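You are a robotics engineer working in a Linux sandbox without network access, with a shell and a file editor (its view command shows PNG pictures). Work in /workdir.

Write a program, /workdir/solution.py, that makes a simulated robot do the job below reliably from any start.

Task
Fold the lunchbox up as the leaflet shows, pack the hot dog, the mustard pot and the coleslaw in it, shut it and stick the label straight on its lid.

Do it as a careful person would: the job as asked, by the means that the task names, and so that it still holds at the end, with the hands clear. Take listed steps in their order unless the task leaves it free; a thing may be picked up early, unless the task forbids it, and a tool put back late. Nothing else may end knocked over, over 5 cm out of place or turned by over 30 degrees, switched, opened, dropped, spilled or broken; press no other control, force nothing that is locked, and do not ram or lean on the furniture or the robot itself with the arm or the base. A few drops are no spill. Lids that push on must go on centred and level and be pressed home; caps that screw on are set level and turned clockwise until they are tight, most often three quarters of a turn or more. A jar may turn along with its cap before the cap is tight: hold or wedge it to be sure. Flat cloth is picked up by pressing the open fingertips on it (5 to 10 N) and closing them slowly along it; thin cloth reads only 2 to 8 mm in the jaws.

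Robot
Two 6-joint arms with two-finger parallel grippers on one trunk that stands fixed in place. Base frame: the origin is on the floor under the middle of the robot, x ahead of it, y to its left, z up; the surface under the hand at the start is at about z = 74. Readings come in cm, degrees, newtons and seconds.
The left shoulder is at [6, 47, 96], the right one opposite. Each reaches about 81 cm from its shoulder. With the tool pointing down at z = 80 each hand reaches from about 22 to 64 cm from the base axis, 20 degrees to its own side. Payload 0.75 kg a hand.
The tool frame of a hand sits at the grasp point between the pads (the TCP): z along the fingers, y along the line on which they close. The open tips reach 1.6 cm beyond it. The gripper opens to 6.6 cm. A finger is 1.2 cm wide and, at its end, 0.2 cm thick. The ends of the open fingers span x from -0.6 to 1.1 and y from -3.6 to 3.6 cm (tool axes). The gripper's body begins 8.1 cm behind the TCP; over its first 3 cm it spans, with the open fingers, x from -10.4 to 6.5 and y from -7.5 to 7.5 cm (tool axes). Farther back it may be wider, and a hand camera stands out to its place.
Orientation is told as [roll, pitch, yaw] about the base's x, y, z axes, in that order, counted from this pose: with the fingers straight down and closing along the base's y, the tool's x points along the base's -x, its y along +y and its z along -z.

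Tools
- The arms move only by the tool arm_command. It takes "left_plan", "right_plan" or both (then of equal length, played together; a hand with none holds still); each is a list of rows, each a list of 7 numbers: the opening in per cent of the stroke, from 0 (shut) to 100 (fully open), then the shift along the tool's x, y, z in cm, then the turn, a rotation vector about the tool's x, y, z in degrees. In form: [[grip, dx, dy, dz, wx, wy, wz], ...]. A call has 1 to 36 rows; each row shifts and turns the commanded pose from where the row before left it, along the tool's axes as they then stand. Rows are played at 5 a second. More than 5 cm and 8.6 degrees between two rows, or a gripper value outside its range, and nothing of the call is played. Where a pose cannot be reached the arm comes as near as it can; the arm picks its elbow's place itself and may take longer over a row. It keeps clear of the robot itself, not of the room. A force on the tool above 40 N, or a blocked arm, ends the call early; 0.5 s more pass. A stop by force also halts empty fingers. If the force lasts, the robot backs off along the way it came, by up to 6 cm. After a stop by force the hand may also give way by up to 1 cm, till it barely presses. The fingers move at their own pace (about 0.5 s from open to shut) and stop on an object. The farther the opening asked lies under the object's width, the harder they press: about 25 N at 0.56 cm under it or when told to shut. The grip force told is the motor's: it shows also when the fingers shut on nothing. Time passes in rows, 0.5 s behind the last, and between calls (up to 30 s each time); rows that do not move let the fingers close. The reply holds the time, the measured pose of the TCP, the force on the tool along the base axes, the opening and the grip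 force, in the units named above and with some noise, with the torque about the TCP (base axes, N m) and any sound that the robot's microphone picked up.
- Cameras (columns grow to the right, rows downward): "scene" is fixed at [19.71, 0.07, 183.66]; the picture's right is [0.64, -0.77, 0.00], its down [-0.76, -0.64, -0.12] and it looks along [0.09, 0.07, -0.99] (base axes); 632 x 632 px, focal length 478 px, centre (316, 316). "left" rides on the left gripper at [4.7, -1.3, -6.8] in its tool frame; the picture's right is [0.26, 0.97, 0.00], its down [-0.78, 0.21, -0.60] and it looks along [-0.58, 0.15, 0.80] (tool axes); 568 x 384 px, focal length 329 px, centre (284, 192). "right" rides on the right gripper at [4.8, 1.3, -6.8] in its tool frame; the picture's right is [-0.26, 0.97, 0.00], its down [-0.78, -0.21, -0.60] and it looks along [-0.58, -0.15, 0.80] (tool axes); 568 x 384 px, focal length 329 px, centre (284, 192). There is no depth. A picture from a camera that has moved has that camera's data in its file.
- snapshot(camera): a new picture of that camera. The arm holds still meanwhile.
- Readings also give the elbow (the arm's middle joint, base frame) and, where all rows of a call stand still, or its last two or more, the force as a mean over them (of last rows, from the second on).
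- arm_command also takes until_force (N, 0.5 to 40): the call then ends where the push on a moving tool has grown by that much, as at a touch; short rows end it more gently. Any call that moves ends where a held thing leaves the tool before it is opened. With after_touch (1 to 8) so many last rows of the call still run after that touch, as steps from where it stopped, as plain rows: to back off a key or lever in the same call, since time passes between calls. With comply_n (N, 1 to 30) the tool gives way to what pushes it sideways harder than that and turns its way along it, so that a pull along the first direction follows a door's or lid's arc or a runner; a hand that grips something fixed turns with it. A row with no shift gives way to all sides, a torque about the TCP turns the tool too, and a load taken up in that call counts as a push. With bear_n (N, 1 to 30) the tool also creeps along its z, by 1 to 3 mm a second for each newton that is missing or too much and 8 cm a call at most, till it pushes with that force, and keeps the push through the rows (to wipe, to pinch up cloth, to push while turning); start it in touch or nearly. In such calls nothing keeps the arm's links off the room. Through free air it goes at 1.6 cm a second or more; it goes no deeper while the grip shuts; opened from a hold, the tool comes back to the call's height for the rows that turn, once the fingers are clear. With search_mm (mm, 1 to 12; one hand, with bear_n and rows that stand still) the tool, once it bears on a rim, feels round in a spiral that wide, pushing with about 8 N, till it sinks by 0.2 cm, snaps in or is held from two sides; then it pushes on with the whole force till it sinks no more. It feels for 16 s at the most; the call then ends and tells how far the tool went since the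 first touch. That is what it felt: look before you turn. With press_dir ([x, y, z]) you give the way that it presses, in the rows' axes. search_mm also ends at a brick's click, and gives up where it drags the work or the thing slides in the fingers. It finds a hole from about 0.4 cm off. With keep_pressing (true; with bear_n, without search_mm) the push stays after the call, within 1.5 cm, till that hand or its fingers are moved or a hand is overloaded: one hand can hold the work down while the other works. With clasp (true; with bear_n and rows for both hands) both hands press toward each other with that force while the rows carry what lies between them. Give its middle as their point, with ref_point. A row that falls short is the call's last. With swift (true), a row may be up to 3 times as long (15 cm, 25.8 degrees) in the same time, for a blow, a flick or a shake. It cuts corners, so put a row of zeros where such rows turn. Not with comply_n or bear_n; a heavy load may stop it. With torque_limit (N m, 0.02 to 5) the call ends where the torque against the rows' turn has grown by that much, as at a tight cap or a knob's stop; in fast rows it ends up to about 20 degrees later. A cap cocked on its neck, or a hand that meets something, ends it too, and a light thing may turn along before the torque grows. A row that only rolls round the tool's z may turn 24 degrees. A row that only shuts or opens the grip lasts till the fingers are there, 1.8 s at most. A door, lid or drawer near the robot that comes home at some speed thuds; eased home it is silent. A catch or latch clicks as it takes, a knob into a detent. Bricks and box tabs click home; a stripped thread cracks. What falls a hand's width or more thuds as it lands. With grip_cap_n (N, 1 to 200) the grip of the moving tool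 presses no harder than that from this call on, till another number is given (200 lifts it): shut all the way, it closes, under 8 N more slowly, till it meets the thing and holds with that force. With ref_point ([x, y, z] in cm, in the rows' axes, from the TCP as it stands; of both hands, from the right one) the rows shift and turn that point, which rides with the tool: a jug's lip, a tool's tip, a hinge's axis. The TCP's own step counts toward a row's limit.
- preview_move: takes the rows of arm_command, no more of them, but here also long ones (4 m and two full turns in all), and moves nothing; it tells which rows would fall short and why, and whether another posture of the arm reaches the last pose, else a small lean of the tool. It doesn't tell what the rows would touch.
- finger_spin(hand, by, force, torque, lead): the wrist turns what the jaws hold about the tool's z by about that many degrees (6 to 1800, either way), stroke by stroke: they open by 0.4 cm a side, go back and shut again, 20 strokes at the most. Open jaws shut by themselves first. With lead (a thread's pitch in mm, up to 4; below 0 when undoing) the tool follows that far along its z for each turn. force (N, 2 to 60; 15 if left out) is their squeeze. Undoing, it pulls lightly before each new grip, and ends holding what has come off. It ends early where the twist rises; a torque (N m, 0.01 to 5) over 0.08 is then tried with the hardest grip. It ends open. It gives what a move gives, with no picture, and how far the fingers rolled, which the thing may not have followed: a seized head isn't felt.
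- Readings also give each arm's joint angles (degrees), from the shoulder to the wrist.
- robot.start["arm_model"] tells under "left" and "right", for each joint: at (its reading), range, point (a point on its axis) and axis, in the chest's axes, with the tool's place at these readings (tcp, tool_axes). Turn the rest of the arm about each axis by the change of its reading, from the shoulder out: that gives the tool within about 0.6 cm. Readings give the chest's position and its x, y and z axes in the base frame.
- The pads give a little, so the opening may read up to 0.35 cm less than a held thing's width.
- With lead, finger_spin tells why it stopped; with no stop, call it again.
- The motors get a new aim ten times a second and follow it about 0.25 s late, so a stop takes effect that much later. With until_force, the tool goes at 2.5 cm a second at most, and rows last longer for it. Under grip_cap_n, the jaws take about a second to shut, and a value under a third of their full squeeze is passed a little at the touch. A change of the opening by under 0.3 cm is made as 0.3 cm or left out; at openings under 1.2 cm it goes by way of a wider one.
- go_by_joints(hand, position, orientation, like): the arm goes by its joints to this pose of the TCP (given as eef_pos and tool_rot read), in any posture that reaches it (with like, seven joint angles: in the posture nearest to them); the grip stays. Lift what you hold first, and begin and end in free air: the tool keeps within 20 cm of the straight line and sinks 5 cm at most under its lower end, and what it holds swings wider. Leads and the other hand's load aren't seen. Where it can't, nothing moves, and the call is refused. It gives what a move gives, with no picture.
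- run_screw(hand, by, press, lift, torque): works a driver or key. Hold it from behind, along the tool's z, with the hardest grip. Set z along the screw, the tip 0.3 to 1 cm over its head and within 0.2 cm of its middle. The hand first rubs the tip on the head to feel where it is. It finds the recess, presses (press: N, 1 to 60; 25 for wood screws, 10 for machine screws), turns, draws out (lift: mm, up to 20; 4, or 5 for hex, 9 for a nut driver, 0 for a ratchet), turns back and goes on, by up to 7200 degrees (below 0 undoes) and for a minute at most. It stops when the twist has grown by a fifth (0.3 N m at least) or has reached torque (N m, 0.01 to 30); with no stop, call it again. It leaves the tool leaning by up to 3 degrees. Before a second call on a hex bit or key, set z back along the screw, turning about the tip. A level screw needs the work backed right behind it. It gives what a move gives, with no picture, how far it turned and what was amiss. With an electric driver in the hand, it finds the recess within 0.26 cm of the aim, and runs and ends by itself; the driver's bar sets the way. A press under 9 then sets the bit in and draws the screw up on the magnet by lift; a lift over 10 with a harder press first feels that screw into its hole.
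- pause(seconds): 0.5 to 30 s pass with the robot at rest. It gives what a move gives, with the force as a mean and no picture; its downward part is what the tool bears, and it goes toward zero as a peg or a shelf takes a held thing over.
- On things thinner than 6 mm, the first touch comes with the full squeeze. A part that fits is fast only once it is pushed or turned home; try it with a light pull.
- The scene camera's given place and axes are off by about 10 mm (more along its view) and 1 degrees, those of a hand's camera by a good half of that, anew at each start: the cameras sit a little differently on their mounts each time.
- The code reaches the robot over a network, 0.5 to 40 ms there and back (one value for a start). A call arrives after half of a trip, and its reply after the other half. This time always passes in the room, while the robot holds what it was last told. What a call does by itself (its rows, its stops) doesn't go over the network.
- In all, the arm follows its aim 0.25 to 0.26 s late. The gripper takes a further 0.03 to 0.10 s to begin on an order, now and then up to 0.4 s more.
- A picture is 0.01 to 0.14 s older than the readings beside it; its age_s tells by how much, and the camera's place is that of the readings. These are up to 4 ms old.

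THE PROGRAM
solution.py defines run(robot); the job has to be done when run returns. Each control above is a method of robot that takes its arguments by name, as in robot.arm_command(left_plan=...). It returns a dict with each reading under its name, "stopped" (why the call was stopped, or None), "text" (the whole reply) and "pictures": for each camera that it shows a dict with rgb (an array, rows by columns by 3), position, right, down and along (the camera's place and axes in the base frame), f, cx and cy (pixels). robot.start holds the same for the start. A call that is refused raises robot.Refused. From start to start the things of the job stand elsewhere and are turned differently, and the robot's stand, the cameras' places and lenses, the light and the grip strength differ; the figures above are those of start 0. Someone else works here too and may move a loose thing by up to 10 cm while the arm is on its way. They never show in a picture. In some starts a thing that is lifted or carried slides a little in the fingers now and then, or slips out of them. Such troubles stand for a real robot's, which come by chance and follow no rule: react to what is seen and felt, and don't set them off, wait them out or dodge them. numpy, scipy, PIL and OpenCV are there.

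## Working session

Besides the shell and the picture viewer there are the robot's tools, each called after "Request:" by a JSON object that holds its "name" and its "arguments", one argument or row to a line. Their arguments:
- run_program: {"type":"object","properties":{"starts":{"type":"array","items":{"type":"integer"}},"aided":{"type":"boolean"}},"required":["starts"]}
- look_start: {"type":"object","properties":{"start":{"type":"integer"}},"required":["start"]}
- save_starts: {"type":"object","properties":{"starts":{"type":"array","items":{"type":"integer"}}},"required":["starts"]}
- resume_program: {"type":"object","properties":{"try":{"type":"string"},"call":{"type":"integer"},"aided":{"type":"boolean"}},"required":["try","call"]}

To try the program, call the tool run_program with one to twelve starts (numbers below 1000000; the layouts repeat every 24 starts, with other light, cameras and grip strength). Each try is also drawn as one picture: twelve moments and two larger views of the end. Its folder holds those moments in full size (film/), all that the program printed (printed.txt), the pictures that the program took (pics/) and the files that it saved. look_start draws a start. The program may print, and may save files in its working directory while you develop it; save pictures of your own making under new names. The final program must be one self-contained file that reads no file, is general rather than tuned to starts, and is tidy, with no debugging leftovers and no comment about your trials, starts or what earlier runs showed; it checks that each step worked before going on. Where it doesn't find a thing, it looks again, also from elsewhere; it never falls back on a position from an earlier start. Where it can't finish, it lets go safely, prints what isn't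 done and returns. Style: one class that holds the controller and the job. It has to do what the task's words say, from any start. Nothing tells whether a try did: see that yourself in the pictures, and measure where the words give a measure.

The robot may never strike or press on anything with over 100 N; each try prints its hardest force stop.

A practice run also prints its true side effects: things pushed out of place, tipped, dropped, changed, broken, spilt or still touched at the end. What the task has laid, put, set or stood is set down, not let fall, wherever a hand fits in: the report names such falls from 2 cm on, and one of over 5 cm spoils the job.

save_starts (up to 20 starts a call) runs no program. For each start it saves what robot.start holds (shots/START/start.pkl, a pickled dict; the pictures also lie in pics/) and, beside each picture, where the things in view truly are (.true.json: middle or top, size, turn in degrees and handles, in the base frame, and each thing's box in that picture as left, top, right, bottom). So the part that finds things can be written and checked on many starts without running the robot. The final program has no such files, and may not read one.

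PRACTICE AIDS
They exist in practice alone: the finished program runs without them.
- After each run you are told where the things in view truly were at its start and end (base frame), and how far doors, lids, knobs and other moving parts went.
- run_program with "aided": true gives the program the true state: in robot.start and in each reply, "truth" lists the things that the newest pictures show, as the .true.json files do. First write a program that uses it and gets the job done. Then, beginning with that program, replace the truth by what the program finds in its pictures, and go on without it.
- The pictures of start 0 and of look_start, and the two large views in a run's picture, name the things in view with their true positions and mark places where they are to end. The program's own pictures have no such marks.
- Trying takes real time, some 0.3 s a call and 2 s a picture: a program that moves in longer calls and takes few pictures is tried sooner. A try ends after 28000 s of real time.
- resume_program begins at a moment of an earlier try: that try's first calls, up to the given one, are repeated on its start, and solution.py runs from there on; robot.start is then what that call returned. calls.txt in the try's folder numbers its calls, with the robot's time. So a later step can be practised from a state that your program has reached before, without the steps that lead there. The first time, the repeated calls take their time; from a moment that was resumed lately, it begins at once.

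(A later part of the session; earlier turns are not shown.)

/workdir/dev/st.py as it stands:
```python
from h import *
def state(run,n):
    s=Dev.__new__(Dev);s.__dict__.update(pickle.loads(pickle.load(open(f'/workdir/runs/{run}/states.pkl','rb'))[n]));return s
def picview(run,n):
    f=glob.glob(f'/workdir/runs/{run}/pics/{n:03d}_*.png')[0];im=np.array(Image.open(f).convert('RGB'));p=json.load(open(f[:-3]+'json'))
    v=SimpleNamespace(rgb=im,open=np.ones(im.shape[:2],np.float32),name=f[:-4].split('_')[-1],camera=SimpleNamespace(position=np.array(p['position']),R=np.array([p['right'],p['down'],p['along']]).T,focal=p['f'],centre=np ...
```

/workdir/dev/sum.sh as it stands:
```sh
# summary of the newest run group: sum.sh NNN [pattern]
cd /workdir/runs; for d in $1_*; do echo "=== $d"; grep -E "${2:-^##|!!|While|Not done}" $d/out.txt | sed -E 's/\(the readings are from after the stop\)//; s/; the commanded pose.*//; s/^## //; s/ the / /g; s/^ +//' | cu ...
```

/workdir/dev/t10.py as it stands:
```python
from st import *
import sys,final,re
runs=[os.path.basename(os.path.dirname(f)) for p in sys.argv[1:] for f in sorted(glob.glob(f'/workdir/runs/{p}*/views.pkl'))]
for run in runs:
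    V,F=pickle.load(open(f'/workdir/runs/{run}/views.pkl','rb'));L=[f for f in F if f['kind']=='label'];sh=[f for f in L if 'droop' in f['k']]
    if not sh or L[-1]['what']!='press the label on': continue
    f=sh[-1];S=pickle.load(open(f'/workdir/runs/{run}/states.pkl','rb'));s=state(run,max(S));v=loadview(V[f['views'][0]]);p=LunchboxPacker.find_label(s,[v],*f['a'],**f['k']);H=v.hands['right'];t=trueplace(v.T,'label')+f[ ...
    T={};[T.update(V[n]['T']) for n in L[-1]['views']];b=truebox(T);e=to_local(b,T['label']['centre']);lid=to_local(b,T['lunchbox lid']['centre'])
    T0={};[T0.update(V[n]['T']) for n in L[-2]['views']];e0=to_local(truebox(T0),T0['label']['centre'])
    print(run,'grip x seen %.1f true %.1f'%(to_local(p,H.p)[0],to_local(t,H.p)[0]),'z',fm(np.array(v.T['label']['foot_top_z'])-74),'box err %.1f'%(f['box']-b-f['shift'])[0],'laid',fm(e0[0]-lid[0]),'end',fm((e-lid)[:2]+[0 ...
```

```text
truly, at the start (base frame, cm): lunchbox middle [26.5, 2.8, 74.1], turned -96.0 degrees; hot dog middle [32.2, 37.6, 75.8], turned 149.0 degrees; lunchbox inside top [26.9, 2.7, 74.3], turned -96.0 degrees; mustard pot middle [56.5, 33.5, 75.3], turned 33.0 degrees; coleslaw middle [48.8, 46.2, 75.7], turned -162.0 degrees; label middle [36.8, -27.8, 81.5], turned -66.0 degrees; lunchbox back wall middle [36.1, 1.8, 74.1], turned to -0.0 degrees (shut 90.0, open 0.0); lunchbox right back ear middle [34.6, -11.0, 74.1], turned to 0.0 degrees (shut 90.0, open 0.0); lunchbox right lid wing middle [44.4, -10.6, 74.1], turned to 0.0 degrees (shut 90.0, open 0.0); lunchbox lid middle [45.4, 0.9, 74.1], turned to -0.0 degrees (shut 90.0, open 0.0); lunchbox right outer wall middle [25.2, -10.7, 74.1], turned to 0.0 degrees (shut 90.0, open 0.0); lunchbox right wall top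 middle [24.8, -14.2, 74.1], turned to 0.0 degrees (shut 90.0, open 0.0); lunchbox right inner wall middle [24.5, -17.6, 74.1], turned to 0.0 degrees (shut 90.0, open 0.0); lunchbox left back ear middle [37.2, 14.6, 74.1], turned to 0.0 degrees (shut 90.0, open 0.0); label feeder middle [39.2, -26.8, 77.7], turned -66.0 degrees; lunchbox left inner wall middle [28.6, 23.1, 74.1], turned to 0.0 degrees (shut 90.0, open 0.0)
truly, at the end (base frame, cm): label middle [37.2, 5.0, 80.4], turned -88.0 degrees; thumb nut middle [25.0, -54.5, 74.8], turned -180.0 degrees; pink runner stone middle [35.0, -56.0, 74.9], turned -90.0 degrees; label feeder middle [39.2, -26.8, 77.7], turned -66.0 degrees; thumb nut middle [25.0, -60.5, 74.8], turned -180.0 degrees; crank arm middle [43.1, -60.7, 76.8], turned -90.0 degrees; grey bed stone middle [35.0, -65.0, 74.9], turned -90.0 degrees; catch cup middle [26.0, -68.0, 76.7], turned -90.0 degrees; lunchbox left wall top middle [37.2, 16.9, 80.5], turned to 82.6 degrees (shut 90.0, open 0.0); mill bridge middle [48.5, -61.5, 76.4], turned -90.0 degrees; parts rest middle [46.5, -61.5, 74.8], turned -90.0 degrees; lunchbox left outer wall middle [37.2, 17.2, 77.3], turned to 89.6 degrees (shut 90.0, open 0.0); lunchbox left inner wall middle [37.2, 16.5, 77.4], turned to 96.7 degrees (shut 90.0, open 0.0); lunchbox left lid wing middle [37.2, 16.0, 77.9], turned to 92.0 degrees (shut 90.0, open 0.0); lunchbox lid middle [37.6, 6.9, 80.2], turned to 91.1 degrees (shut 90.0, open 0.0); lunchbox front wall middle [31.1, 6.7, 77.3], turned to 89.3 degrees (shut 90.0, open 0.0)
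truly, parts that move: lunchbox back wall turns from 90 (shut) to 0 (open) degrees: -0 at the start, -0.1 to 149 on the way, 91 at the end; lunchbox right back ear turns from 90 (shut) to 0 (open) degrees: 0 at the start, -32.2 to 147.9 on the way, 89.6 at the end; lunchbox right lid wing turns from 90 (shut) to 0 (open) degrees: 0 at the start, -11.6 to 154.4 on the way, 91.9 at the end; lunchbox lid turns from 90 (shut) to 0 (open) degrees: -0 at the start, -5.1 to 91.1 on the way, 91.1 at the end; lunchbox right outer wall turns from 90 (shut) to 0 (open) degrees: 0 at the start, 0 to 90.4 on the way, 89.6 at the end; lunchbox right wall top turns from 90 (shut) to 0 (open) degrees: 0 at the start, 0 to 99.5 on the way, 93.3 at the end; lunchbox right inner wall turns from 90 (shut) to 0 (open) degrees: 0 at the start, 0 to 109.8 on the way, 86 at the end; lunchbox left back ear turns from 90 (shut) to 0 (open) degrees: 0 at the start, -32.4 to 148 on the way, 89.6 at the end

start 117: the program ran to its end; ended at 124 s after 90 calls; force stops 0; side effects: hot dog was let fall 2 cm into its place; picture: runs/148_start117/film.png
truly, at the start (base frame, cm): lunchbox middle [29.0, -4.0, 74.1], turned -67.0 degrees; hot dog middle [31.1, 34.1, 75.8], turned -106.0 degrees; lunchbox inside top [29.4, -3.9, 74.3], turned -67.0 degrees; mustard pot middle [50.3, 39.5, 75.3], turned 87.0 degrees; coleslaw middle [49.5, 30.4, 75.7], turned 111.0 degrees; label middle [35.1, -35.0, 81.5], turned -74.0 degrees; lunchbox front wall middle [20.3, -7.8, 74.1], turned to 0.0 degrees (shut 90.0, open 0.0); lunchbox left lid wing middle [42.1, 14.1, 74.1], turned to 0.0 degrees (shut 90.0, open 0.0); lunchbox back wall middle [37.8, -0.3, 74.1], turned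 to -0.0 degrees (shut 90.0, open 0.0); lunchbox right outer wall middle [34.3, -16.5, 74.1], turned to 0.0 degrees (shut 90.0, open 0.0); lunchbox left back ear middle [32.7, 11.5, 74.1], turned to 0.0 degrees (shut 90.0, open 0.0); lunchbox left outer wall middle [23.8, 8.4, 74.1], turned to 0.0 degrees (shut 90.0, open 0.0); lunchbox right front ear middle [25.4, -19.6, 74.1], turned to -0.0 degrees (shut 90.0, open 0.0); lunchbox right back ear middle [42.8, -12.2, 74.1], turned to 0.0 degrees (shut 90.0, open 0.0); lunchbox right wall top middle [35.7, -19.7, 74.1], turned to 0.0 degrees (shut 90.0, open 0.0); lunchbox left wall top middle [22.4, 11.6, 74.1], turned to 0.0 degrees (shut 90.0, open 0.0)
truly, at the end (base frame, cm): lunchbox middle [29.0, -4.0, 74.1], turned -67.0 degrees; hot dog middle [21.9, 30.2, 75.8], turned -107.0 degrees; lunchbox inside top [29.4, -3.9, 74.3], turned -67.0 degrees; mustard pot middle [50.3, 39.5, 75.3], turned 87.0 degrees; coleslaw middle [49.5, 30.4, 75.7], turned 111.0 degrees; label middle [35.1, -35.0, 81.5], turned -74.0 degrees; lunchbox left outer wall middle [23.8, 8.4, 74.1], turned to 0.0 degrees (shut 90.0, open 0.0); lunchbox right front ear middle [25.4, -19.6, 74.1], turned to -0.0 degrees (shut 90.0, open 0.0); lunchbox right outer wall middle [34.3, -16.5, 74.1], turned to 0.0 degrees (shut 90.0, open 0.0); lunchbox right wall top middle [35.7, -19.7, 74.1], turned to 0.0 degrees (shut 90.0, open 0.0); lunchbox left wall top middle [22.4, 11.6, 74.1], turned to 0.0 degrees (shut 90.0, open 0.0); lunchbox right inner wall middle [37.0, -22.8, 74.1], turned to 0.0 degrees (shut 90.0, open 0.0); lunchbox left front ear middle [15.3, 4.1, 74.1], turned to -0.0 degrees (shut 90.0, open 0.0); lunchbox left inner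 wall middle [21.0, 14.8, 74.1], turned to 0.0 degrees (shut 90.0, open 0.0); lunchbox left back ear middle [32.7, 11.5, 74.1], turned to 0.0 degrees (shut 90.0, open 0.0); label feeder middle [37.6, -34.3, 77.7], turned -74.0 degrees
truly, parts that move: lunchbox front wall turns from 90 (shut) to 0 (open) degrees: 0 at the start, 0 to 0 on the way, 0 at the end; lunchbox left lid wing turns from 90 (shut) to 0 (open) degrees: 0 at the start, 0 to 0 on the way, 0 at the end; lunchbox back wall turns from 90 (shut) to 0 (open) degrees: -0 at the start, -0 to -0 on the way, -0 at the end; lunchbox right outer wall turns from 90 (shut) to 0 (open) degrees: 0 at the start, 0 to 0 on the way, 0 at the end; lunchbox left back ear turns from 90 (shut) to 0 (open) degrees: 0 at the start, 0 to 0 on the way, 0 at the end; lunchbox left outer wall turns from 90 (shut) to 0 (open) degrees: 0 at the start, 0 to 0 on the way, 0 at the end; lunchbox right front ear turns from 90 (shut) to 0 (open) degrees: -0 at the start, -0 to -0 on the way, -0 at the end; lunchbox right back ear turns from 90 (shut) to 0 (open) degrees: 0 at the start, 0 to 0 on the way, 0 at the end

start 119: the program ran to its end; ended at 951 s after 516 calls; force stops 0; side effects: none; picture: runs/148_start119/film.png
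truly, at the start (base frame, cm): lunchbox middle [23.4, 13.4, 74.1], turned -92.0 degrees; hot dog middle [24.3, 39.5, 76.0], turned 84.0 degrees; lunchbox inside top [23.8, 13.4, 74.3], turned -92.0 degrees; mustard pot middle [52.9, 41.7, 75.3], turned 43.0 degrees; coleslaw middle [40.3, 34.9, 75.7], turned 99.0 degrees; label middle [38.6, -28.8, 81.5], turned -71.0 degrees; lunchbox right back ear middle [32.3, 0.1, 74.1], turned to 0.0 degrees (shut 90.0, open 0.0); lunchbox right outer wall middle [22.9, -0.1, 74.1], turned to 0.0 degrees (shut 90.0, open 0.0); lunchbox right wall top middle [22.7, -3.6, 74.1], turned to 0.0 degrees (shut 90.0, open 0.0); lunchbox back wall middle [33.0, 13.0, 74.1], turned to -0.0 degrees (shut 90.0, open 0.0); lunchbox right inner wall middle [22.6, -7.0, 74.1], turned to 0.0 degrees (shut 90.0, open 0.0); lunchbox right lid wing middle [42.0, 1.0, 74.1], turned to 0.0 degrees (shut 90.0, open 0.0); lunchbox lid middle [42.4, 12.6, 74.1], turned to -0.0 degrees (shut 90.0, open 0.0); lunchbox left back ear middle [33.4, 25.8, 74.1], turned to 0.0 degrees (shut 90.0, open 0.0); lunchbox left outer wall middle [24.0, 26.9, 74.2], turned to 0.0 degrees (shut 90.0, open 0.0); lunchbox tuck flap middle [51.4, 12.2, 74.1], turned to -0.0 degrees (shut 90.0, open 0.0)
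truly, at the end (base frame, cm): label middle [37.9, 3.6, 80.4], turned -90.0 degrees; thumb nut middle [25.0, -54.5, 74.8], turned 180.0 degrees; pink runner stone middle [35.0, -56.0, 74.9], turned -90.0 degrees; thumb nut middle [25.0, -60.5, 74.8], turned 180.0 degrees; label feeder middle [41.1, -27.9, 77.7], turned -71.0 degrees; crank arm middle [43.1, -60.7, 76.8], turned -90.0 degrees; grey bed stone middle [35.0, -65.0, 74.9], turned -90.0 degrees; catch cup middle [26.0, -68.0, 76.7], turned -90.0 degrees; mill bridge middle [48.5, -61.5, 76.4], turned -90.0 degrees; lunchbox left wall top middle [38.1, 15.6, 80.5], turned to 83.0 degrees (shut 90.0, open 0.0); parts rest middle [46.5, -61.5, 74.8], turned -90.0 degrees; lunchbox left outer wall middle [38.1, 15.9, 77.3], turned to 89.6 degrees (shut 90.0, open 0.0); lunchbox left inner wall middle [38.1, 15.2, 77.4], turned to 96.3 degrees (shut 90.0, open 0.0); lunchbox left lid wing middle [38.2, 14.7, 77.9], turned to 91.4 degrees (shut 90.0, open 0.0); lunchbox lid middle [38.2, 5.5, 80.2], turned to 91.5 degrees (shut 90.0, open 0.0); lunchbox front wall middle [31.6, 5.6, 77.3], turned to 89.3 degrees (shut 90.0, open 0.0)
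truly, parts that move: lunchbox right back ear turns from 90 (shut) to 0 (open) degrees: 0 at the start, -40.5 to 147.6 on the way, 89.6 at the end; lunchbox right outer wall turns from 90 (shut) to 0 (open) degrees: 0 at the start, 0 to 90.4 on the way, 89.6 at the end; lunchbox right wall top turns from 90 (shut) to 0 (open) degrees: 0 at the start, 0 to 99.6 on the way, 93.8 at the end; lunchbox back wall turns from 90 (shut) to 0 (open) degrees: -0 at the start, -0.1 to 151 on the way, 90.6 at the end; lunchbox right inner wall turns from 90 (shut) to 0 (open) degrees: 0 at the start, 0 to 108.3 on the way, 85.5 at the end; lunchbox right lid wing turns from 90 (shut) to 0 (open) degrees: 0 at the start, -14.1 to 154.7 on the way, 91.8 at the end; lunchbox lid turns from 90 (shut) to 0 (open) degrees: -0 at the start, -3.9 to 91.5 on the way, 91.5 at the end; lunchbox left back ear turns from 90 (shut) to 0 (open) degrees: 0 at the start, -40.7 to 150.1 on the way, 89.6 at the end
```

```bash
cd /workdir; sh dev/sum.sh 148 'While|Not done|force|CRASH|## end|packed' | cut -c1-260; cd dev; python3 t10.py 148_ | sed 's/_start/:/'
```

```text
=== 148_start100
The lunchbox is packed and labelled.;end [475] 872s real 1323s;
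=== 148_start101
The lunchbox is packed and labelled.;end [484] 892s real 1320s;
=== 148_start102
The lunchbox is packed and labelled.;end [487] 895s real 1385s;
=== 148_start107
The lunchbox is packed and labelled.;end [502] 904s real 1313s;
=== 148_start109
The lunchbox is packed and labelled.;end [499] 916s real 1328s;
=== 148_start110
The lunchbox is packed and labelled.;end [483] 900s real 1330s;
=== 148_start112
The lunchbox is packed and labelled.;end [515] 934s real 1398s;
=== 148_start116
The lunchbox is packed and labelled.;end [477] 891s real 1291s;
=== 148_start117
While trying to make room: hot dog is not in fingers;While trying to make room: hot dog is not in fingers;end [90] 124s real 154s;
=== 148_start119
The lunchbox is packed and labelled.;end [516] 951s real 1464s;
=== 148_start97
The lunchbox is packed and labelled.;end [501] 916s real 1343s;
=== 148_start99
While trying to make room: hot dog is not in fingers;While trying to raise back wall: box is not where it should be;While trying to raise back wall: fingers did not get hold of wing;end [237] 360s real 504s;
148:100 grip x seen -3.8 true -4.0 z 13.5 16.2 box err 0.0 laid -0.1 end -0.1 0.1 -1.4
148:101 grip x seen -3.8 true -3.7 z 13.3 16.0 box err 0.2 laid -0.2 end -0.1 -0.1 -0.3
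148:102 grip x seen -3.6 true -3.8 z 13.6 16.2 box err 0.1 laid -0.1 end -0.0 0.1 0.8
148:107 grip x seen -3.7 true -3.7 z 13.4 16.1 box err 0.1 laid -0.1 end -0.1 -0.4 -0.7
148:109 grip x seen -3.8 true -3.9 z 13.3 15.9 box err 0.1 laid 0.1 end 0.0 -0.2 -0.8
148:110 grip x seen -3.7 true -3.6 z 13.6 16.2 box err 0.1 laid -0.3 end -0.3 -0.0 -0.7
148:112 grip x seen -3.4 true -3.6 z 13.5 16.1 box err 0.1 laid -0.0 end 0.1 0.2 -0.8
148:116 grip x seen -4.0 true -3.9 z 13.5 16.2 box err 0.2 laid -0.5 end -0.5 0.1 0.3
148:119 grip x seen -3.4 true -3.5 z 13.4 16.2 box err 0.0 laid -0.3 end -0.3 0.1 0.3
148:97 grip x seen -4.2 true -4.1 z 13.7 16.3 box err 0.1 laid -0.1 end -0.1 -0.0 -0.3
```

```bash
cd /workdir; cat src/p0.py src/p1.py
```

```text
"""Fold the lunchbox, pack it, shut it and label it.

Units are cm, degrees and newtons. The box frame lies on the table under the middle of the box's floor,
with x toward the lid's hinge and y to the left. A place is (x, y, yaw) in the base frame.
"""
import heapq
import itertools
import re
from collections import Counter, namedtuple
from functools import partial
from types import SimpleNamespace

import cv2
import numpy as np
from scipy.ndimage import minimum_filter1d
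from scipy.optimize import least_squares
from scipy.spatial import ConvexHull, cKDTree
from scipy.spatial.transform import Rotation

# p is the middle between the ends of the fingers; push is a force that the hand is to exert there.
Pose = namedtuple('Pose', 'p R gap push')
Block = namedtuple('Block', 'centre R size radius')
Panel = namedtuple('Panel', 'parent pivot axis outline')

HANDS = ('left', 'right')
SIDE = {'left': 1, 'right': -1}
OTHER = {'left': 'right', 'right': 'left'}
TABLE = 74.0
UP = np.array([0.0, 0.0, 1.0])
ZERO = np.zeros(3)

SHOULDER = {hand: np.array([6.0, 47.0 * SIDE[hand], 96.0]) for hand in HANDS}
UPPER_ARM, FOREARM, HAND_LENGTH, CRANK = 30.59, 30.0, 19.97, 11.24
JOINT_RANGE = np.array([[-172, 172], [-101, 67], [25, 175], [-172, 172], [-102, 123], [-172, 172]])
JOINT_SIGN = {'left': np.array([-1, 1, 1, -1, 1, -1]), 'right': np.ones(6)}
JOINT_GIVE = np.array([.3, .25, .18, .5, .6, 1.0])  # degrees per N m
STROKE = 6.6
TIP = np.array([0.4, 0.0, 1.6])
CAMERA = {hand: np.array([4.75, -1.27 * SIDE[hand], -6.81]) for hand in HANDS}
GAZE = {hand: np.array([-.448, .11 * SIDE[hand], .887]) for hand in HANDS}  # between the fingertips

FOOD = {'hot dog': (16.6, 5.4, 3.6), 'coleslaw': (5.6, 5.6, 3.4), 'mustard pot': (4.4, 4.4, 2.7)}
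# x and y at which each is set down in the box, and the hand's azimuth and tilt there
PACKING = {'hot dog': (-.2, 0, 90, -15), 'coleslaw': (-2.25, 3.6, 0, 14), 'mustard pot': (-2, -4, 0, 14)}
WALL, LID, LABEL_HEIGHT, LABEL_Y = 6.45, 12.5, 7.5, -2.0

# Places to which the box is brought so that both arms reach what they have to.
BLANK_PLACE = np.array([30.2, 6.6, 0])
PACKING_PLACE = np.array([38.0, 12, 0])
LID_PLACE = np.array([38.0, 6, 0])

FURNITURE = {
    'table': Block(np.array([40, 0, TABLE - 10]), np.eye(3), np.array([200, 300, 20]), 0),
    'stand': Block(np.array([-1, 0, 80]), np.eye(3), np.array([38.2, 132, 6.8]), 0),
    'leaflet': Block(np.array([71.5, 5, 86]), Rotation.from_euler('y', .35).as_matrix(), np.array([6, 46, 32]), 0),
}


def sin(angle):
    return np.sin(np.radians(angle))


def cos(angle):
    return np.cos(np.radians(angle))


def rot_x(angle):
    c, s = cos(angle), sin(angle)
    return np.array([[1, 0, 0], [0, c, -s], [0, s, c]])


def rot_y(angle):
    c, s = cos(angle), sin(angle)
    return np.array([[c, 0, s], [0, 1, 0], [-s, 0, c]])


def rot_z(angle):
    c, s = cos(angle), sin(angle)
    return np.array([[c, -s, 0], [s, c, 0], [0, 0, 1]])


def rot_vector(vector):
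    return Rotation.from_rotvec(vector, degrees=True).as_matrix()


def turn_between(first, second):
    return Rotation.from_matrix(first.T @ second).as_rotvec(degrees=True)


def norm(vector):
    return np.linalg.norm(vector, axis=-1)


def aim(azimuth, tilt, roll=0):
    """Tool axes for fingers that point toward the azimuth, tilted from straight down."""
    return rot_z(azimuth) @ rot_y(180 - tilt) @ rot_z(roll)


def to_world(place, points):
    return np.asarray(points) @ rot_z(place[2]).T + [place[0], place[1], TABLE]


def to_local(place, points):
    return (np.asarray(points) - [place[0], place[1], TABLE]) @ rot_z(place[2])


def pose_at(point, R, gap=0.0, finger=0, push=ZERO):
    """The pose that has one fingertip (finger = 1 or -1), or the middle of both (0), at the point."""
    return Pose(np.asarray(point) - finger * R[:, 1] * (gap / 2 + .1), R, gap, push)


def shifted(pose, shift=ZERO, gap=None, push=ZERO):
    return Pose(pose.p + shift, pose.R, pose.gap if gap is None else gap, push)


def raised(pose, height, gap=None):
    return shifted(pose, height * UP, gap)


def pressed(pose, force):
    return shifted(pose, push=-force * UP)


def blend(a, b, share):
    return Pose(a.p + (b.p - a.p) * share, a.R @ rot_vector(turn_between(a.R, b.R) * share),
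                a.gap + (b.gap - a.gap) * share, a.push + (b.push - a.push) * share)


def arm_chain(hand, joints):
    """The TCP, the tool axes, and a point on and the direction of each joint's axis."""
    waist = rot_z(joints[0])
    elbow = SHOULDER[hand] + waist @ rot_y(joints[1] + CRANK)[:, 2] * UPPER_ARM
    forearm = waist @ rot_y(joints[1] + joints[2]) @ rot_z(joints[3])
    wrist = elbow + forearm[:, 2] * FOREARM
    R = forearm @ rot_y(joints[4]) @ rot_z(joints[5])
    points = np.array([SHOULDER[hand], SHOULDER[hand], elbow, wrist, wrist, wrist])
    axes = np.array([UP, waist[:, 1], waist[:, 1], forearm[:, 2], forearm[:, 1], R[:, 2]])
    return wrist + R[:, 2] * HAND_LENGTH, R, points, axes


def forward(hand, joints):
    return arm_chain(hand, joints)[:2]


def inverse(hand, tcp, R):
    wrist = tcp - R[:, 2] * HAND_LENGTH - SHOULDER[hand]
    reach = np.clip(norm(wrist), 1, UPPER_ARM + FOREARM - .01)
    waist = np.degrees(np.arctan2(wrist[1], wrist[0]))
    shoulder = np.degrees(np.arctan2(norm(wrist[:2]), wrist[2]) - np.arccos(
        (UPPER_ARM ** 2 + reach ** 2 - FOREARM ** 2) / (2 * UPPER_ARM * reach))) - CRANK
    elbow = 180 + CRANK - np.degrees(np.arccos(
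        (UPPER_ARM ** 2 + FOREARM ** 2 - reach ** 2) / (2 * UPPER_ARM * FOREARM)))
    rest = (rot_z(waist) @ rot_y(shoulder + elbow)).T @ R
    return np.r_[waist, shoulder, elbow, np.degrees([np.arctan2(rest[1, 2], rest[0, 2]),
                                                     np.arccos(np.clip(rest[2, 2], -1, 1)),
                                                     np.arctan2(rest[2, 1], -rest[2, 0])])]


def arm_statics(hand, joints):
    """The TCP's lever about each joint, and the torque of the arm's weight on it (N m)."""
    tcp, R, points, axes = arm_chain(hand, joints)
    shoulder, elbow, wrist = points[1:4]
    torque = np.zeros(6)
    for last, mass, centre in ((2, .8, .3 * shoulder + .7 * elbow), (3, .75, .4 * elbow + .6 * wrist),
                               (6, .9, wrist + 7 * R[:, 2] - 1.2 * R[:, 0])):
        torque[:last] -= mass * .0981 * np.cross(axes, centre - points)[:last, 2]
    return np.cross(axes, tcp - points), torque


def lattice(*axes):
    return np.stack(np.meshgrid(*axes, indexing='ij'), -1).reshape(-1, len(axes)).astype(float)


def wire_frame(corners):
    """Points along the edges of a convex body."""
    edges = {pair for face in ConvexHull(corners).simplices for pair in itertools.combinations(sorted(face), 2)}
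    points = [np.linspace(corners[a], corners[b], 2 + int(norm(corners[a] - corners[b]) / 1.8)) for a, b in edges]
    return np.unique(np.vstack(points).round(2), axis=0)


def hand_shape(hand):
    """Points on the gripper, seen from the fingertips, how they move with the opening, and its parts."""
    finger = np.vstack([lattice((-.1, .9), (0, .2), (1.6,)), lattice((-1.9, 2.4), (.3, 2.7), (-4.3,)),
                        lattice((-2.8, 2.6), (0, 4.1), (-7.6,))])
    parts = [(finger, 1), (finger * [1, -1, 1], -1),
             (lattice((-3.2, 2.6), (-7.5, 7.5), (-8.3, -11.5)), 0),
             (lattice((-3, 3), (-3.5, 3.5), (-11.5, -22)), 0),
             (lattice((-2.1, 2.1), (-2.1, 2.1), (-1.5, 1.3)) @ rot_y(25).T + [-8, 0, -11], 0),
             (lattice((-6.5, -3), (-1.3, 1.3), (-11.5, -13.5)), 0),
             (lattice((4.2, 6.5), (-1.1, 1.1), (-6.5, -9.5)) - [0, 1.4 * SIDE[hand], 0], 0)]
    wires = [(wire_frame(corners) - TIP, side) for corners, side in parts]
    return (np.vstack([wire for wire, _ in wires]),
            np.vstack([np.tile([0, side / 2, 0], (len(wire), 1)) for wire, side in wires]),
            np.cumsum([len(wire) for wire, _ in wires[:-1]]))


HAND_SHAPE = {hand: hand_shape(hand) for hand in HANDS}


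def hand_points(hand, pose):
    points, opening, _ = HAND_SHAPE[hand]
    return (points + opening * pose.gap) @ pose.R.T + pose.p


def block_at(place, size, foot=0.0, radius=0.0):
    return Block(to_world(place, [0, 0, foot + size[2] / 2]), rot_z(place[2]), np.array(size), radius)


def block_distance(block, points):
    """The least signed distance of the points from a block with rounded upright edges."""
    over = abs((points - block.centre) @ block.R) - block.size / 2
    if block.radius:
        flat = over[:, :2] + block.radius
        over = np.c_[norm(np.maximum(flat, 0)) + np.minimum(flat.max(1), 0) - block.radius, over[:, 2]]
    return (norm(np.maximum(over, 0)) + np.minimum(over.max(1), 0)).min()


def block_rim(block):
    rim = lattice(np.linspace(-1, 1, 9), np.linspace(-1, 1, 5), (0,))
    rim = rim[abs(rim).max(1) == 1]
    if block.radius:
        rim /= norm(rim)[:, None]
    return rim * block.size / 2 @ block.R.T + block.centre


def food_block(name, place):
    return block_at(place, FOOD[name], radius=0 if name == 'hot dog' else FOOD[name][0] / 2)


def blank_panels():
    """The panels of the flat blank, parents first. Each folds up about its axis through its pivot."""
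    def across(*half):
        return [*half, *((x, -y) for x, y in half[::-1])]

    panels = {
        'floor': Panel(None, (0, 0), (0, 0), across((6.4, 10.32), (-6.4, 10.32))),
        'front': Panel('floor', (-6.4, 0), (0, 1), across((-6.4, 10), (-12.7, 10))),
        'back': Panel('floor', (6.4, 0), (0, -1), across((12.7, 10), (6.4, 10))),
        'lid': Panel('back', (12.7, 0), (0, -1), across((25.2, 9.2), (12.7, 9.2))),
        'flap': Panel('lid', (25.2, 0), (0, -1), across((30.9, 6.5), (30.25, 8.05), (28.7, 8.7), (25.2, 8.7))),
    }
    for hand, side in SIDE.items():
        for name, parent, outline in (
                ('front ear', 'front', [(-6.7, 10), (-6.9, 15.9), (-11, 15.9), (-12.3, 13.4), (-12.5, 10)]),
                ('back ear', 'back', [(12.5, 10), (12.3, 13.4), (11, 15.9), (6.9, 15.9), (6.7, 10)]),
                ('outer', 'floor', [(6.5, 10.32), (6.5, 16.62), (-6.5, 16.62), (-6.5, 10.32)]),
                ('top', f'{hand} outer', [(6.2, 16.62), (6.2, 17.32), (-6.2, 17.32), (-6.2, 16.62)]),
                ('inner', f'{hand} top', [(6.15, 17.32), (5.85, 23.4), (-5.85, 23.4), (-6.15, 17.32)]),
                ('wing', 'lid', [(24.5, 9.2), (22.7, 14.55), (18.6, 14.55), (16.27, 13.35), (13.96, 11.34),
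                                 (13, 9.2)])):
            outline = [(x, side * y) for x, y in outline][::side]
            panels[f'{hand} {name}'] = Panel(parent, (0, outline[0][1]), (side, 0), outline)
    return panels


PANELS = blank_panels()


def panel_marks(name):
    """Sample points on a panel's face and edges, and the half planes that bound it."""
    def on_hinge(panel, *ends):
        return panel.parent and all(abs((end - panel.pivot) @ panel.axis[::-1]) < .01 for end in ends)

    corners = np.array(PANELS[name].outline, float)
    sides = np.roll(corners, -1, 0) - corners
    normals = sides[:, ::-1] * [1, -1] / norm(sides)[:, None]
    bounds = (normals * corners).sum(1)
    low, size = corners.min(0), np.ptp(corners, axis=0)
    counts = np.ceil(size / 1.6)
    face = low + (lattice(*map(np.arange, counts)) + .5) * size / counts
    face = face[(face @ normals.T < bounds).all(1)]
    rim = []
    for start, side in zip(corners, sides):
        if not any(on_hinge(child, start, start + side) for child in PANELS.values() if child.parent == name):
            count = int(np.ceil(norm(side)))
            crease = bool(on_hinge(PANELS[name], start, start + side))
            rim += [[*(start + side * (k + .5) / count), 0, *(side / count), 0, crease] for k in range(count)]
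    rim = np.reshape(rim, (-1, 7))
    return SimpleNamespace(face=np.c_[face, np.zeros(len(face))], area=np.prod(size / counts),
                           rim=rim[:, :3], along=rim[:, 3:6], crease=rim[:, 6] > 0,
                           normals=normals, bounds=bounds, middle=np.r_[low + size / 2, 0], size=np.r_[size, .3])


MARKS = {name: panel_marks(name) for name in PANELS}


def panel_frames(angles):
    """Each panel's rotation and shift from the flat blank into the box frame."""
    frames = {}
    for name, panel in PANELS.items():
        angle = angles.get(name, 0.0)
        if panel.parent:
            R, shift = frames[panel.parent]
            pivot = np.r_[panel.pivot, 0]
            fold = rot_x(panel.axis[0] * angle) if panel.axis[0] else rot_y(panel.axis[1] * angle)
        else:
            R, shift, pivot, fold = np.eye(3), .15 * UP, np.array([-6.4, 0, 0]), rot_y(-angle)
        frames[name] = R @ fold, shift + R @ (pivot - fold @ pivot)
    return frames


def blank_outline():
    """Points and outward normals along those edges of the flat blank that border on the table."""
    lines = [[(30.9, 0), (30.9, 6.5), (30.6, 7.63), (29.82, 8.42), (28.7, 8.7), (25.3, 8.7)],
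             [(24.5, 9.3), (22.7, 14.55), (18.6, 14.55), (17.4, 14.0), (16.27, 13.35), (15.07, 12.39),
              (13.96, 11.34), (13.4, 10.35)],
             [(12.5, 10.4), (12.3, 13.4), (11.0, 15.9), (6.9, 15.9)],
             [(6.15, 17.3), (5.85, 23.4), (4.6, 23.4)], [(2.2, 23.4), (-2.2, 23.4)],
             [(-4.6, 23.4), (-5.85, 23.4), (-6.15, 17.3)],
             [(-6.9, 15.9), (-11, 15.9), (-12.3, 13.4), (-12.5, 10.2)], [(-12.7, 9.9), (-12.7, 1.3)]]
    rows = []
    for line in map(np.array, lines):
        for start, side in zip(line, np.diff(line, axis=0)):
            count = max(1, int(norm(side) / .5))
            normal = side[::-1] * [1, -1] / norm(side)
            rows += [[*(start + side * (k + .5) / count), 0, *normal, 0] for k in range(count)]
    rows = np.vstack([rows, np.array(rows) * [1, -1, 1, 1, -1, 1]])
    return rows[:, :3], rows[:, 3:]


OUTLINE, OUTWARD = blank_outline()


def ramp(values, low, high):
    return np.clip((values - low) / (high - low), 0, 1)


def contrast(figure, ground):
    return figure / figure.sum() - ground / ground.sum()


def blur(image, sigma):
    return cv2.GaussianBlur(image, (0, 0), sigma)


def grow(image, pixels):
    return cv2.dilate(image, np.ones((2 * round(pixels) + 1,) * 2, np.uint8))


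def project(camera, points):
    local = (points - camera.position) @ camera.R
    return local[..., :2] / np.maximum(local[..., 2:], .01) * camera.focal + camera.centre


def sample(image, pixels):
    pixels = np.clip(pixels, -9, 9999).astype(np.float32)
    return cv2.remap(image, pixels[..., 0], pixels[..., 1], cv2.INTER_LINEAR)


class LunchboxPacker:
    """The controller of the two arms, the eyes, and the job."""

    def __init__(self, robot):
        self.robot = robot
        self.reading = robot.start
        self.offset = {hand: np.zeros(6) for hand in HANDS}
        self.mount = {hand: np.zeros(7) for hand in HANDS}
        self.scene_camera = None
        self.command = {hand: self.joints(hand) for hand in HANDS}
        self.wanted = {hand: self.joints(hand) for hand in HANDS}
        self.lead = {hand: np.zeros(6) for hand in HANDS}
        self.bias = {hand: np.zeros(6) for hand in HANDS}
        self.goal = {hand: self.measured(hand) for hand in HANDS}
        self.clicks = 0
        self.box = None
        self.angles = dict.fromkeys(PANELS, 0.0)
        self.unsure = {}
        self.hold = None
        self.carried = None
        self.food = {}
        self.label = None
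        self.done = set()
        self.tries = Counter()

    # ---- Arm control

    def call(self, name, **arguments):
        try:
            reply = getattr(self.robot, name)(**arguments)
        except self.robot.Refused as refusal:
            raise RuntimeError(f'{name} was refused: {refusal}') from refusal
        if 'left_eef_pos' in reply:
            self.reading = reply
        self.clicks += sum(line.count('click') for line in reply['text'].splitlines() if 'heard' in line)
        return reply

    def joints(self, hand):
        """The joint readings, sharpened by the finer reading of the TCP."""
        joints = np.delete(self.reading[f'{hand}_joint angles'], 2) * JOINT_SIGN[hand]
        miss = self.reading[f'{hand}_eef_pos'] - forward(hand, joints)[0]
        joints[:3] += np.degrees(np.linalg.lstsq(arm_statics(hand, joints)[0][:3].T, miss, rcond=.05)[0])
        return joints

    def pose_of(self, hand, joints, gap):
        tcp, R = forward(hand, joints + self.offset[hand])
        return pose_at(tcp + R @ TIP, R, gap)

    def measured(self, hand):
        return self.pose_of(hand, self.joints(hand), self.reading[f'{hand}_finger_gap'])

    def solve(self, hand, pose, lean=10):
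        """The joint readings at which the hand has the pose, leaning it by some degrees off the joints' ends."""
        R, (low, high) = pose.R, JOINT_RANGE.T + self.offset[hand]
        joints = inverse(hand, pose.p - R @ TIP, R)
        for _ in range(2 * lean):
            if joints[1] < high[1] - 1.5 and joints[2] > low[2] + 2:
                break
            axis = np.cross(R[:, 2], pose.p - SHOULDER[hand])
            R = rot_vector(.5 * axis / norm(axis)) @ R
            joints = inverse(hand, pose.p - R @ TIP, R)
        bend = max(0, 10 + self.offset[hand][4] - joints[4])
        roll = np.clip(np.clip(joints[5], low[5] + 1, high[5] - 1) - joints[5], -lean, lean)
        if bend or roll:
            R = forward(hand, joints + [0, 0, 0, 0, bend, roll])[1]
            joints = inverse(hand, pose.p - R @ TIP, R)
        if (joints < low).any() or (joints > high).any():
            raise ValueError(f'the {hand} arm does not reach there')
        return joints - self.offset[hand]

    def drive(self, hand, pose):
        """The joint command that makes up for friction and sag and gives the pose's push."""
        joints = self.solve(hand, pose)
        levers, weight = arm_statics(hand, joints)
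        friction = np.array([.17, .55 + .08 * abs(weight[1]), .45 + .035 * abs(weight[2]), .2, .3, .2])
        sag = weight * [0, .14, .12, .15, .3, 0] + [0, .22, 0, 0, -.1, 0]
        self.lead[hand] = np.clip(self.lead[hand] + 12 * (joints - self.wanted[hand]), -1, 1)
        self.wanted[hand] = joints
        return joints + self.lead[hand] * friction - sag + self.bias[hand] + JOINT_GIVE * (levers @ pose.push) / 100

    def anchor(self, hand, pose):
        """Command the pose outright, so that the relative rows that follow have a known origin."""
        joints = self.drive(hand, pose)
        tcp, R = forward(hand, joints)
        self.call('go_by_joints', hand=hand, position=tcp.tolist(),
                  orientation=Rotation.from_matrix(R * [-1, 1, -1]).as_euler('xyz', degrees=True).tolist(),
                  like=np.insert(joints * JOINT_SIGN[hand], 2, 0).tolist())
        self.command[hand] = joints
        self.goal[hand] = pose._replace(gap=self.goal[hand].gap)

    def row(self, hand, pose):
        joints = self.drive(hand, pose)
        origin, axes = forward(hand, self.command[hand])
        tcp, R = forward(hand, joints)
        while norm(tcp - origin) > 4.9 or norm(turn_between(axes, R)) > 8.5:
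            joints = .1 * self.command[hand] + .9 * joints
            tcp, R = forward(hand, joints)
        self.command[hand], self.goal[hand] = joints, pose
        return np.r_[np.clip(pose.gap / STROKE * 100, 0, 100), (tcp - origin) @ axes, turn_between(axes, R)].tolist()

    def play(self, tracks, **options):
        """Play a list of poses for each hand, one pose a row."""
        length = max(map(len, tracks.values()))
        tracks = {hand: track + track[-1:] * (length - len(track)) for hand, track in tracks.items()}
        first = restarts = 0
        while first < length:
            plans = {f'{hand}_plan': [self.row(hand, pose) for pose in track[first:first + 36]]
                     for hand, track in tracks.items()}
            reply = self.call('arm_command', **plans, **options)
            trouble = reply['stopped'] or ('out of reach' if 'out of reach' in reply['text'] else '')
            stop_row = re.search(r'row (\d+)', trouble)
            if not trouble:
                first += 36
            elif 'left the tool' in trouble and restarts < 3:
                # Card that gives way between the fingers is reported like a lost grip.
                restarts += 1
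                first = min(length, first + (int(stop_row.group(1)) if stop_row else 36)) - 1
                for hand in HANDS:
                    self.anchor(hand, tracks[hand][first] if hand in tracks else self.goal[hand])
            else:
                for hand in HANDS:
                    self.command[hand] = self.wanted[hand] = self.joints(hand)
                    self.goal[hand] = self.measured(hand)._replace(gap=self.goal[hand].gap)
                raise RuntimeError(trouble)

    def move(self, ways, speed=12.0, dwell=0, **options):
        """Move the hands together in straight lines through their lists of poses."""
        tracks = {hand: [] for hand in ways}
        start = {hand: self.goal[hand] for hand in ways}
        for leg in range(max(map(len, ways.values()))):
            end = {hand: way[min(leg, len(way) - 1)] for hand, way in ways.items()}
            rows = int(np.ceil(max(max(norm(end[hand].p - start[hand].p) / (.2 * speed),
                                       norm(turn_between(start[hand].R, end[hand].R)) / 4.8,
                                       norm(end[hand].push - start[hand].push) / 5, .1) for hand in ways)))
            for hand in ways:
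                tracks[hand] += [blend(start[hand], end[hand], (k + 1) / rows) for k in range(rows)]
            start = end
        for hand, track in tracks.items():
            for pose in track:
                self.solve(hand, pose)
        self.play({hand: track + track[-1:] * dwell for hand, track in tracks.items()}, **options)

    def go(self, hand, *way, **options):
        self.move({hand: way}, **options)

    def grip(self, hand, gap, **options):
        self.go(hand, self.goal[hand]._replace(gap=gap), dwell=3, **options)
        return self.measured(hand).gap

    def trim(self, hand):
        """Aim beyond the goal by as much as a load keeps the soft joints short of it."""
        self.bias[hand] = np.clip(self.bias[hand] + .8 * (self.wanted[hand] - self.joints(hand)), -2.5, 2.5)

    # ---- Getting about

    def surroundings(self, *without):
        """Everything that stands around the box, as blocks."""
        blocks = {**FURNITURE, **{name: food_block(name, place) for name, place in self.food.items()}}
        if self.label is not None:
            middle = to_world(self.label, [2.66, 0, 0])
            blocks['feeder'] = block_at((*middle[:2], self.label[2]), (11.8, 12, LABEL_HEIGHT))
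            blocks['label'] = block_at(self.label, (11.4, 7.6, .1), LABEL_HEIGHT)
        return [block for name, block in blocks.items() if name not in without]

    def card_blocks(self, place=None):
        place = self.box if place is None else place
        return [Block(to_world(place, R @ MARKS[name].middle + shift), rot_z(place[2]) @ R, MARKS[name].size, 0)
                for name, (R, shift) in panel_frames(self.angles).items()]

    def room(self, hand, pose, blocks):
        """How far (up to 4 cm) the hand would be from the blocks; far below zero if out of reach."""
        try:
            self.solve(hand, pose, lean=0)
        except ValueError:
            return -99.0
        return self.clearance(hand_points(hand, pose), blocks)

    def strain(self, hand, pose):
        """Grows from 0 to 1 as the wrist is rolled to the end of its range."""
        return (abs(self.solve(hand, pose)[[3, 5]]).max() / JOINT_RANGE[5, 1]) ** 4

    @staticmethod
    def clearance(points, blocks):
        low, high = points.min(0), points.max(0)
        return min([4.0] + [block_distance(block, points) for block in blocks if (
            abs(2 * block.centre - low - high) < abs(block.R) @ block.size + high - low + 8).all()])

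    def sweep(self, hand, start, end):
        """The rows of a move that is straight in the joints."""
        first, last = self.solve(hand, start), self.solve(hand, end)
        rough = [forward(hand, joints) for joints in np.linspace(first, last, 7)]
        rows = 1 + int(6 * max(max(norm(b[0] - a[0]) / 3.2, norm(turn_between(a[1], b[1])) / 6)
                               for a, b in zip(rough, rough[1:])))
        return [self.pose_of(hand, first + (last - first) * share, start.gap + (end.gap - start.gap) * share)
                for share in np.linspace(0, 1, rows + 1)[1:-1]] + [end]

    def route(self, hand, end, other):
        """Rows to the pose that keep clear of all that is known and of the other hand's pose."""
        start = shifted(self.goal[hand])
        blocks = self.surroundings() + self.card_blocks()
        neighbour = cKDTree(hand_points(OTHER[hand], other))

        def clear(pose):
            points = hand_points(hand, pose)
            return min(self.clearance(points, blocks), neighbour.query(points, distance_upper_bound=6)[0].min() - 1.5)

        def cost(track):
            shortfall = max(min(2, *(room - .2 + .15 * norm(pose.p - at.p) for at, room in ends)) - clear(pose)
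                            for pose in track)
            return len(track) + 200 * max(0, shortfall)

        ends = [(pose, clear(pose)) for pose in (start, end)]
        outward = np.array([0, SIDE[hand], .4])
        nodes = [start, end, self.parked(hand)]
        for pose in (start, end):
            detours = (4 * UP, 9 * UP, 16 * UP, -6 * pose.R[:, 2], 7 * outward, 15 * outward,
                       [-5, 0, 7], [-5, 10 * SIDE[hand], 12], (TABLE + 32 - pose.p[2]) * UP)
            nodes += [node for node in map(partial(shifted, pose), detours) if self.room(hand, node, blocks) > 1]
        queue, ticket, reached = [(0, 0, 0, 0, None, [])], itertools.count(1), set()
        while True:
            _, _, spent, node, origin, rows = heapq.heappop(queue)
            if node in reached:
                continue
            ahead = norm(nodes[node].p - end.p) / 3.2
            if origin is not None:
                leg = self.sweep(hand, nodes[origin], nodes[node])
                spent += 2 + cost(leg + [blend(a, b, .5) for a, b in zip([nodes[origin]] + leg, leg)]) / 2
                heapq.heappush(queue, (spent + ahead, next(ticket), spent, node, None, rows + leg))
            elif node == 1:
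                return rows
            else:
                reached.add(node)
                for k, pose in enumerate(nodes):
                    least = sum(max(norm(a.p - b.p) / 3.2, norm(turn_between(a.R, b.R)) / 6)
                                for a, b in ((nodes[node], pose), (pose, end)))
                    heapq.heappush(queue, (spent + 1.3 * least + 5 * (k != 1), next(ticket), spent, k, node, rows))

    def travel(self, ends):
        """Bring the hands to their poses through free air, together where they stay well apart."""
        def near(row):
            left, right = (hand_points(hand, track[min(row, len(track) - 1)]) for hand, track in tracks.items())
            return cKDTree(left).query(right, distance_upper_bound=5)[0].min() < 4

        tracks, poses = {}, dict(self.goal)
        for hand, end in ends.items():
            tracks[hand] = self.route(hand, end, poses[OTHER[hand]])
            poses[hand] = end
        if len(tracks) == 2 and not any(map(near, range(max(map(len, tracks.values()))))):
            self.play(tracks)
        else:
            for hand, track in tracks.items():
                self.play({hand: track})
        for hand, end in ends.items():
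            if norm(self.measured(hand).p - end.p) > .9:
                self.anchor(hand, end)

    @staticmethod
    def parked(hand):
        return pose_at([30, 44 * SIDE[hand], 98], aim(-25 * SIDE[hand], 10), STROKE)
```

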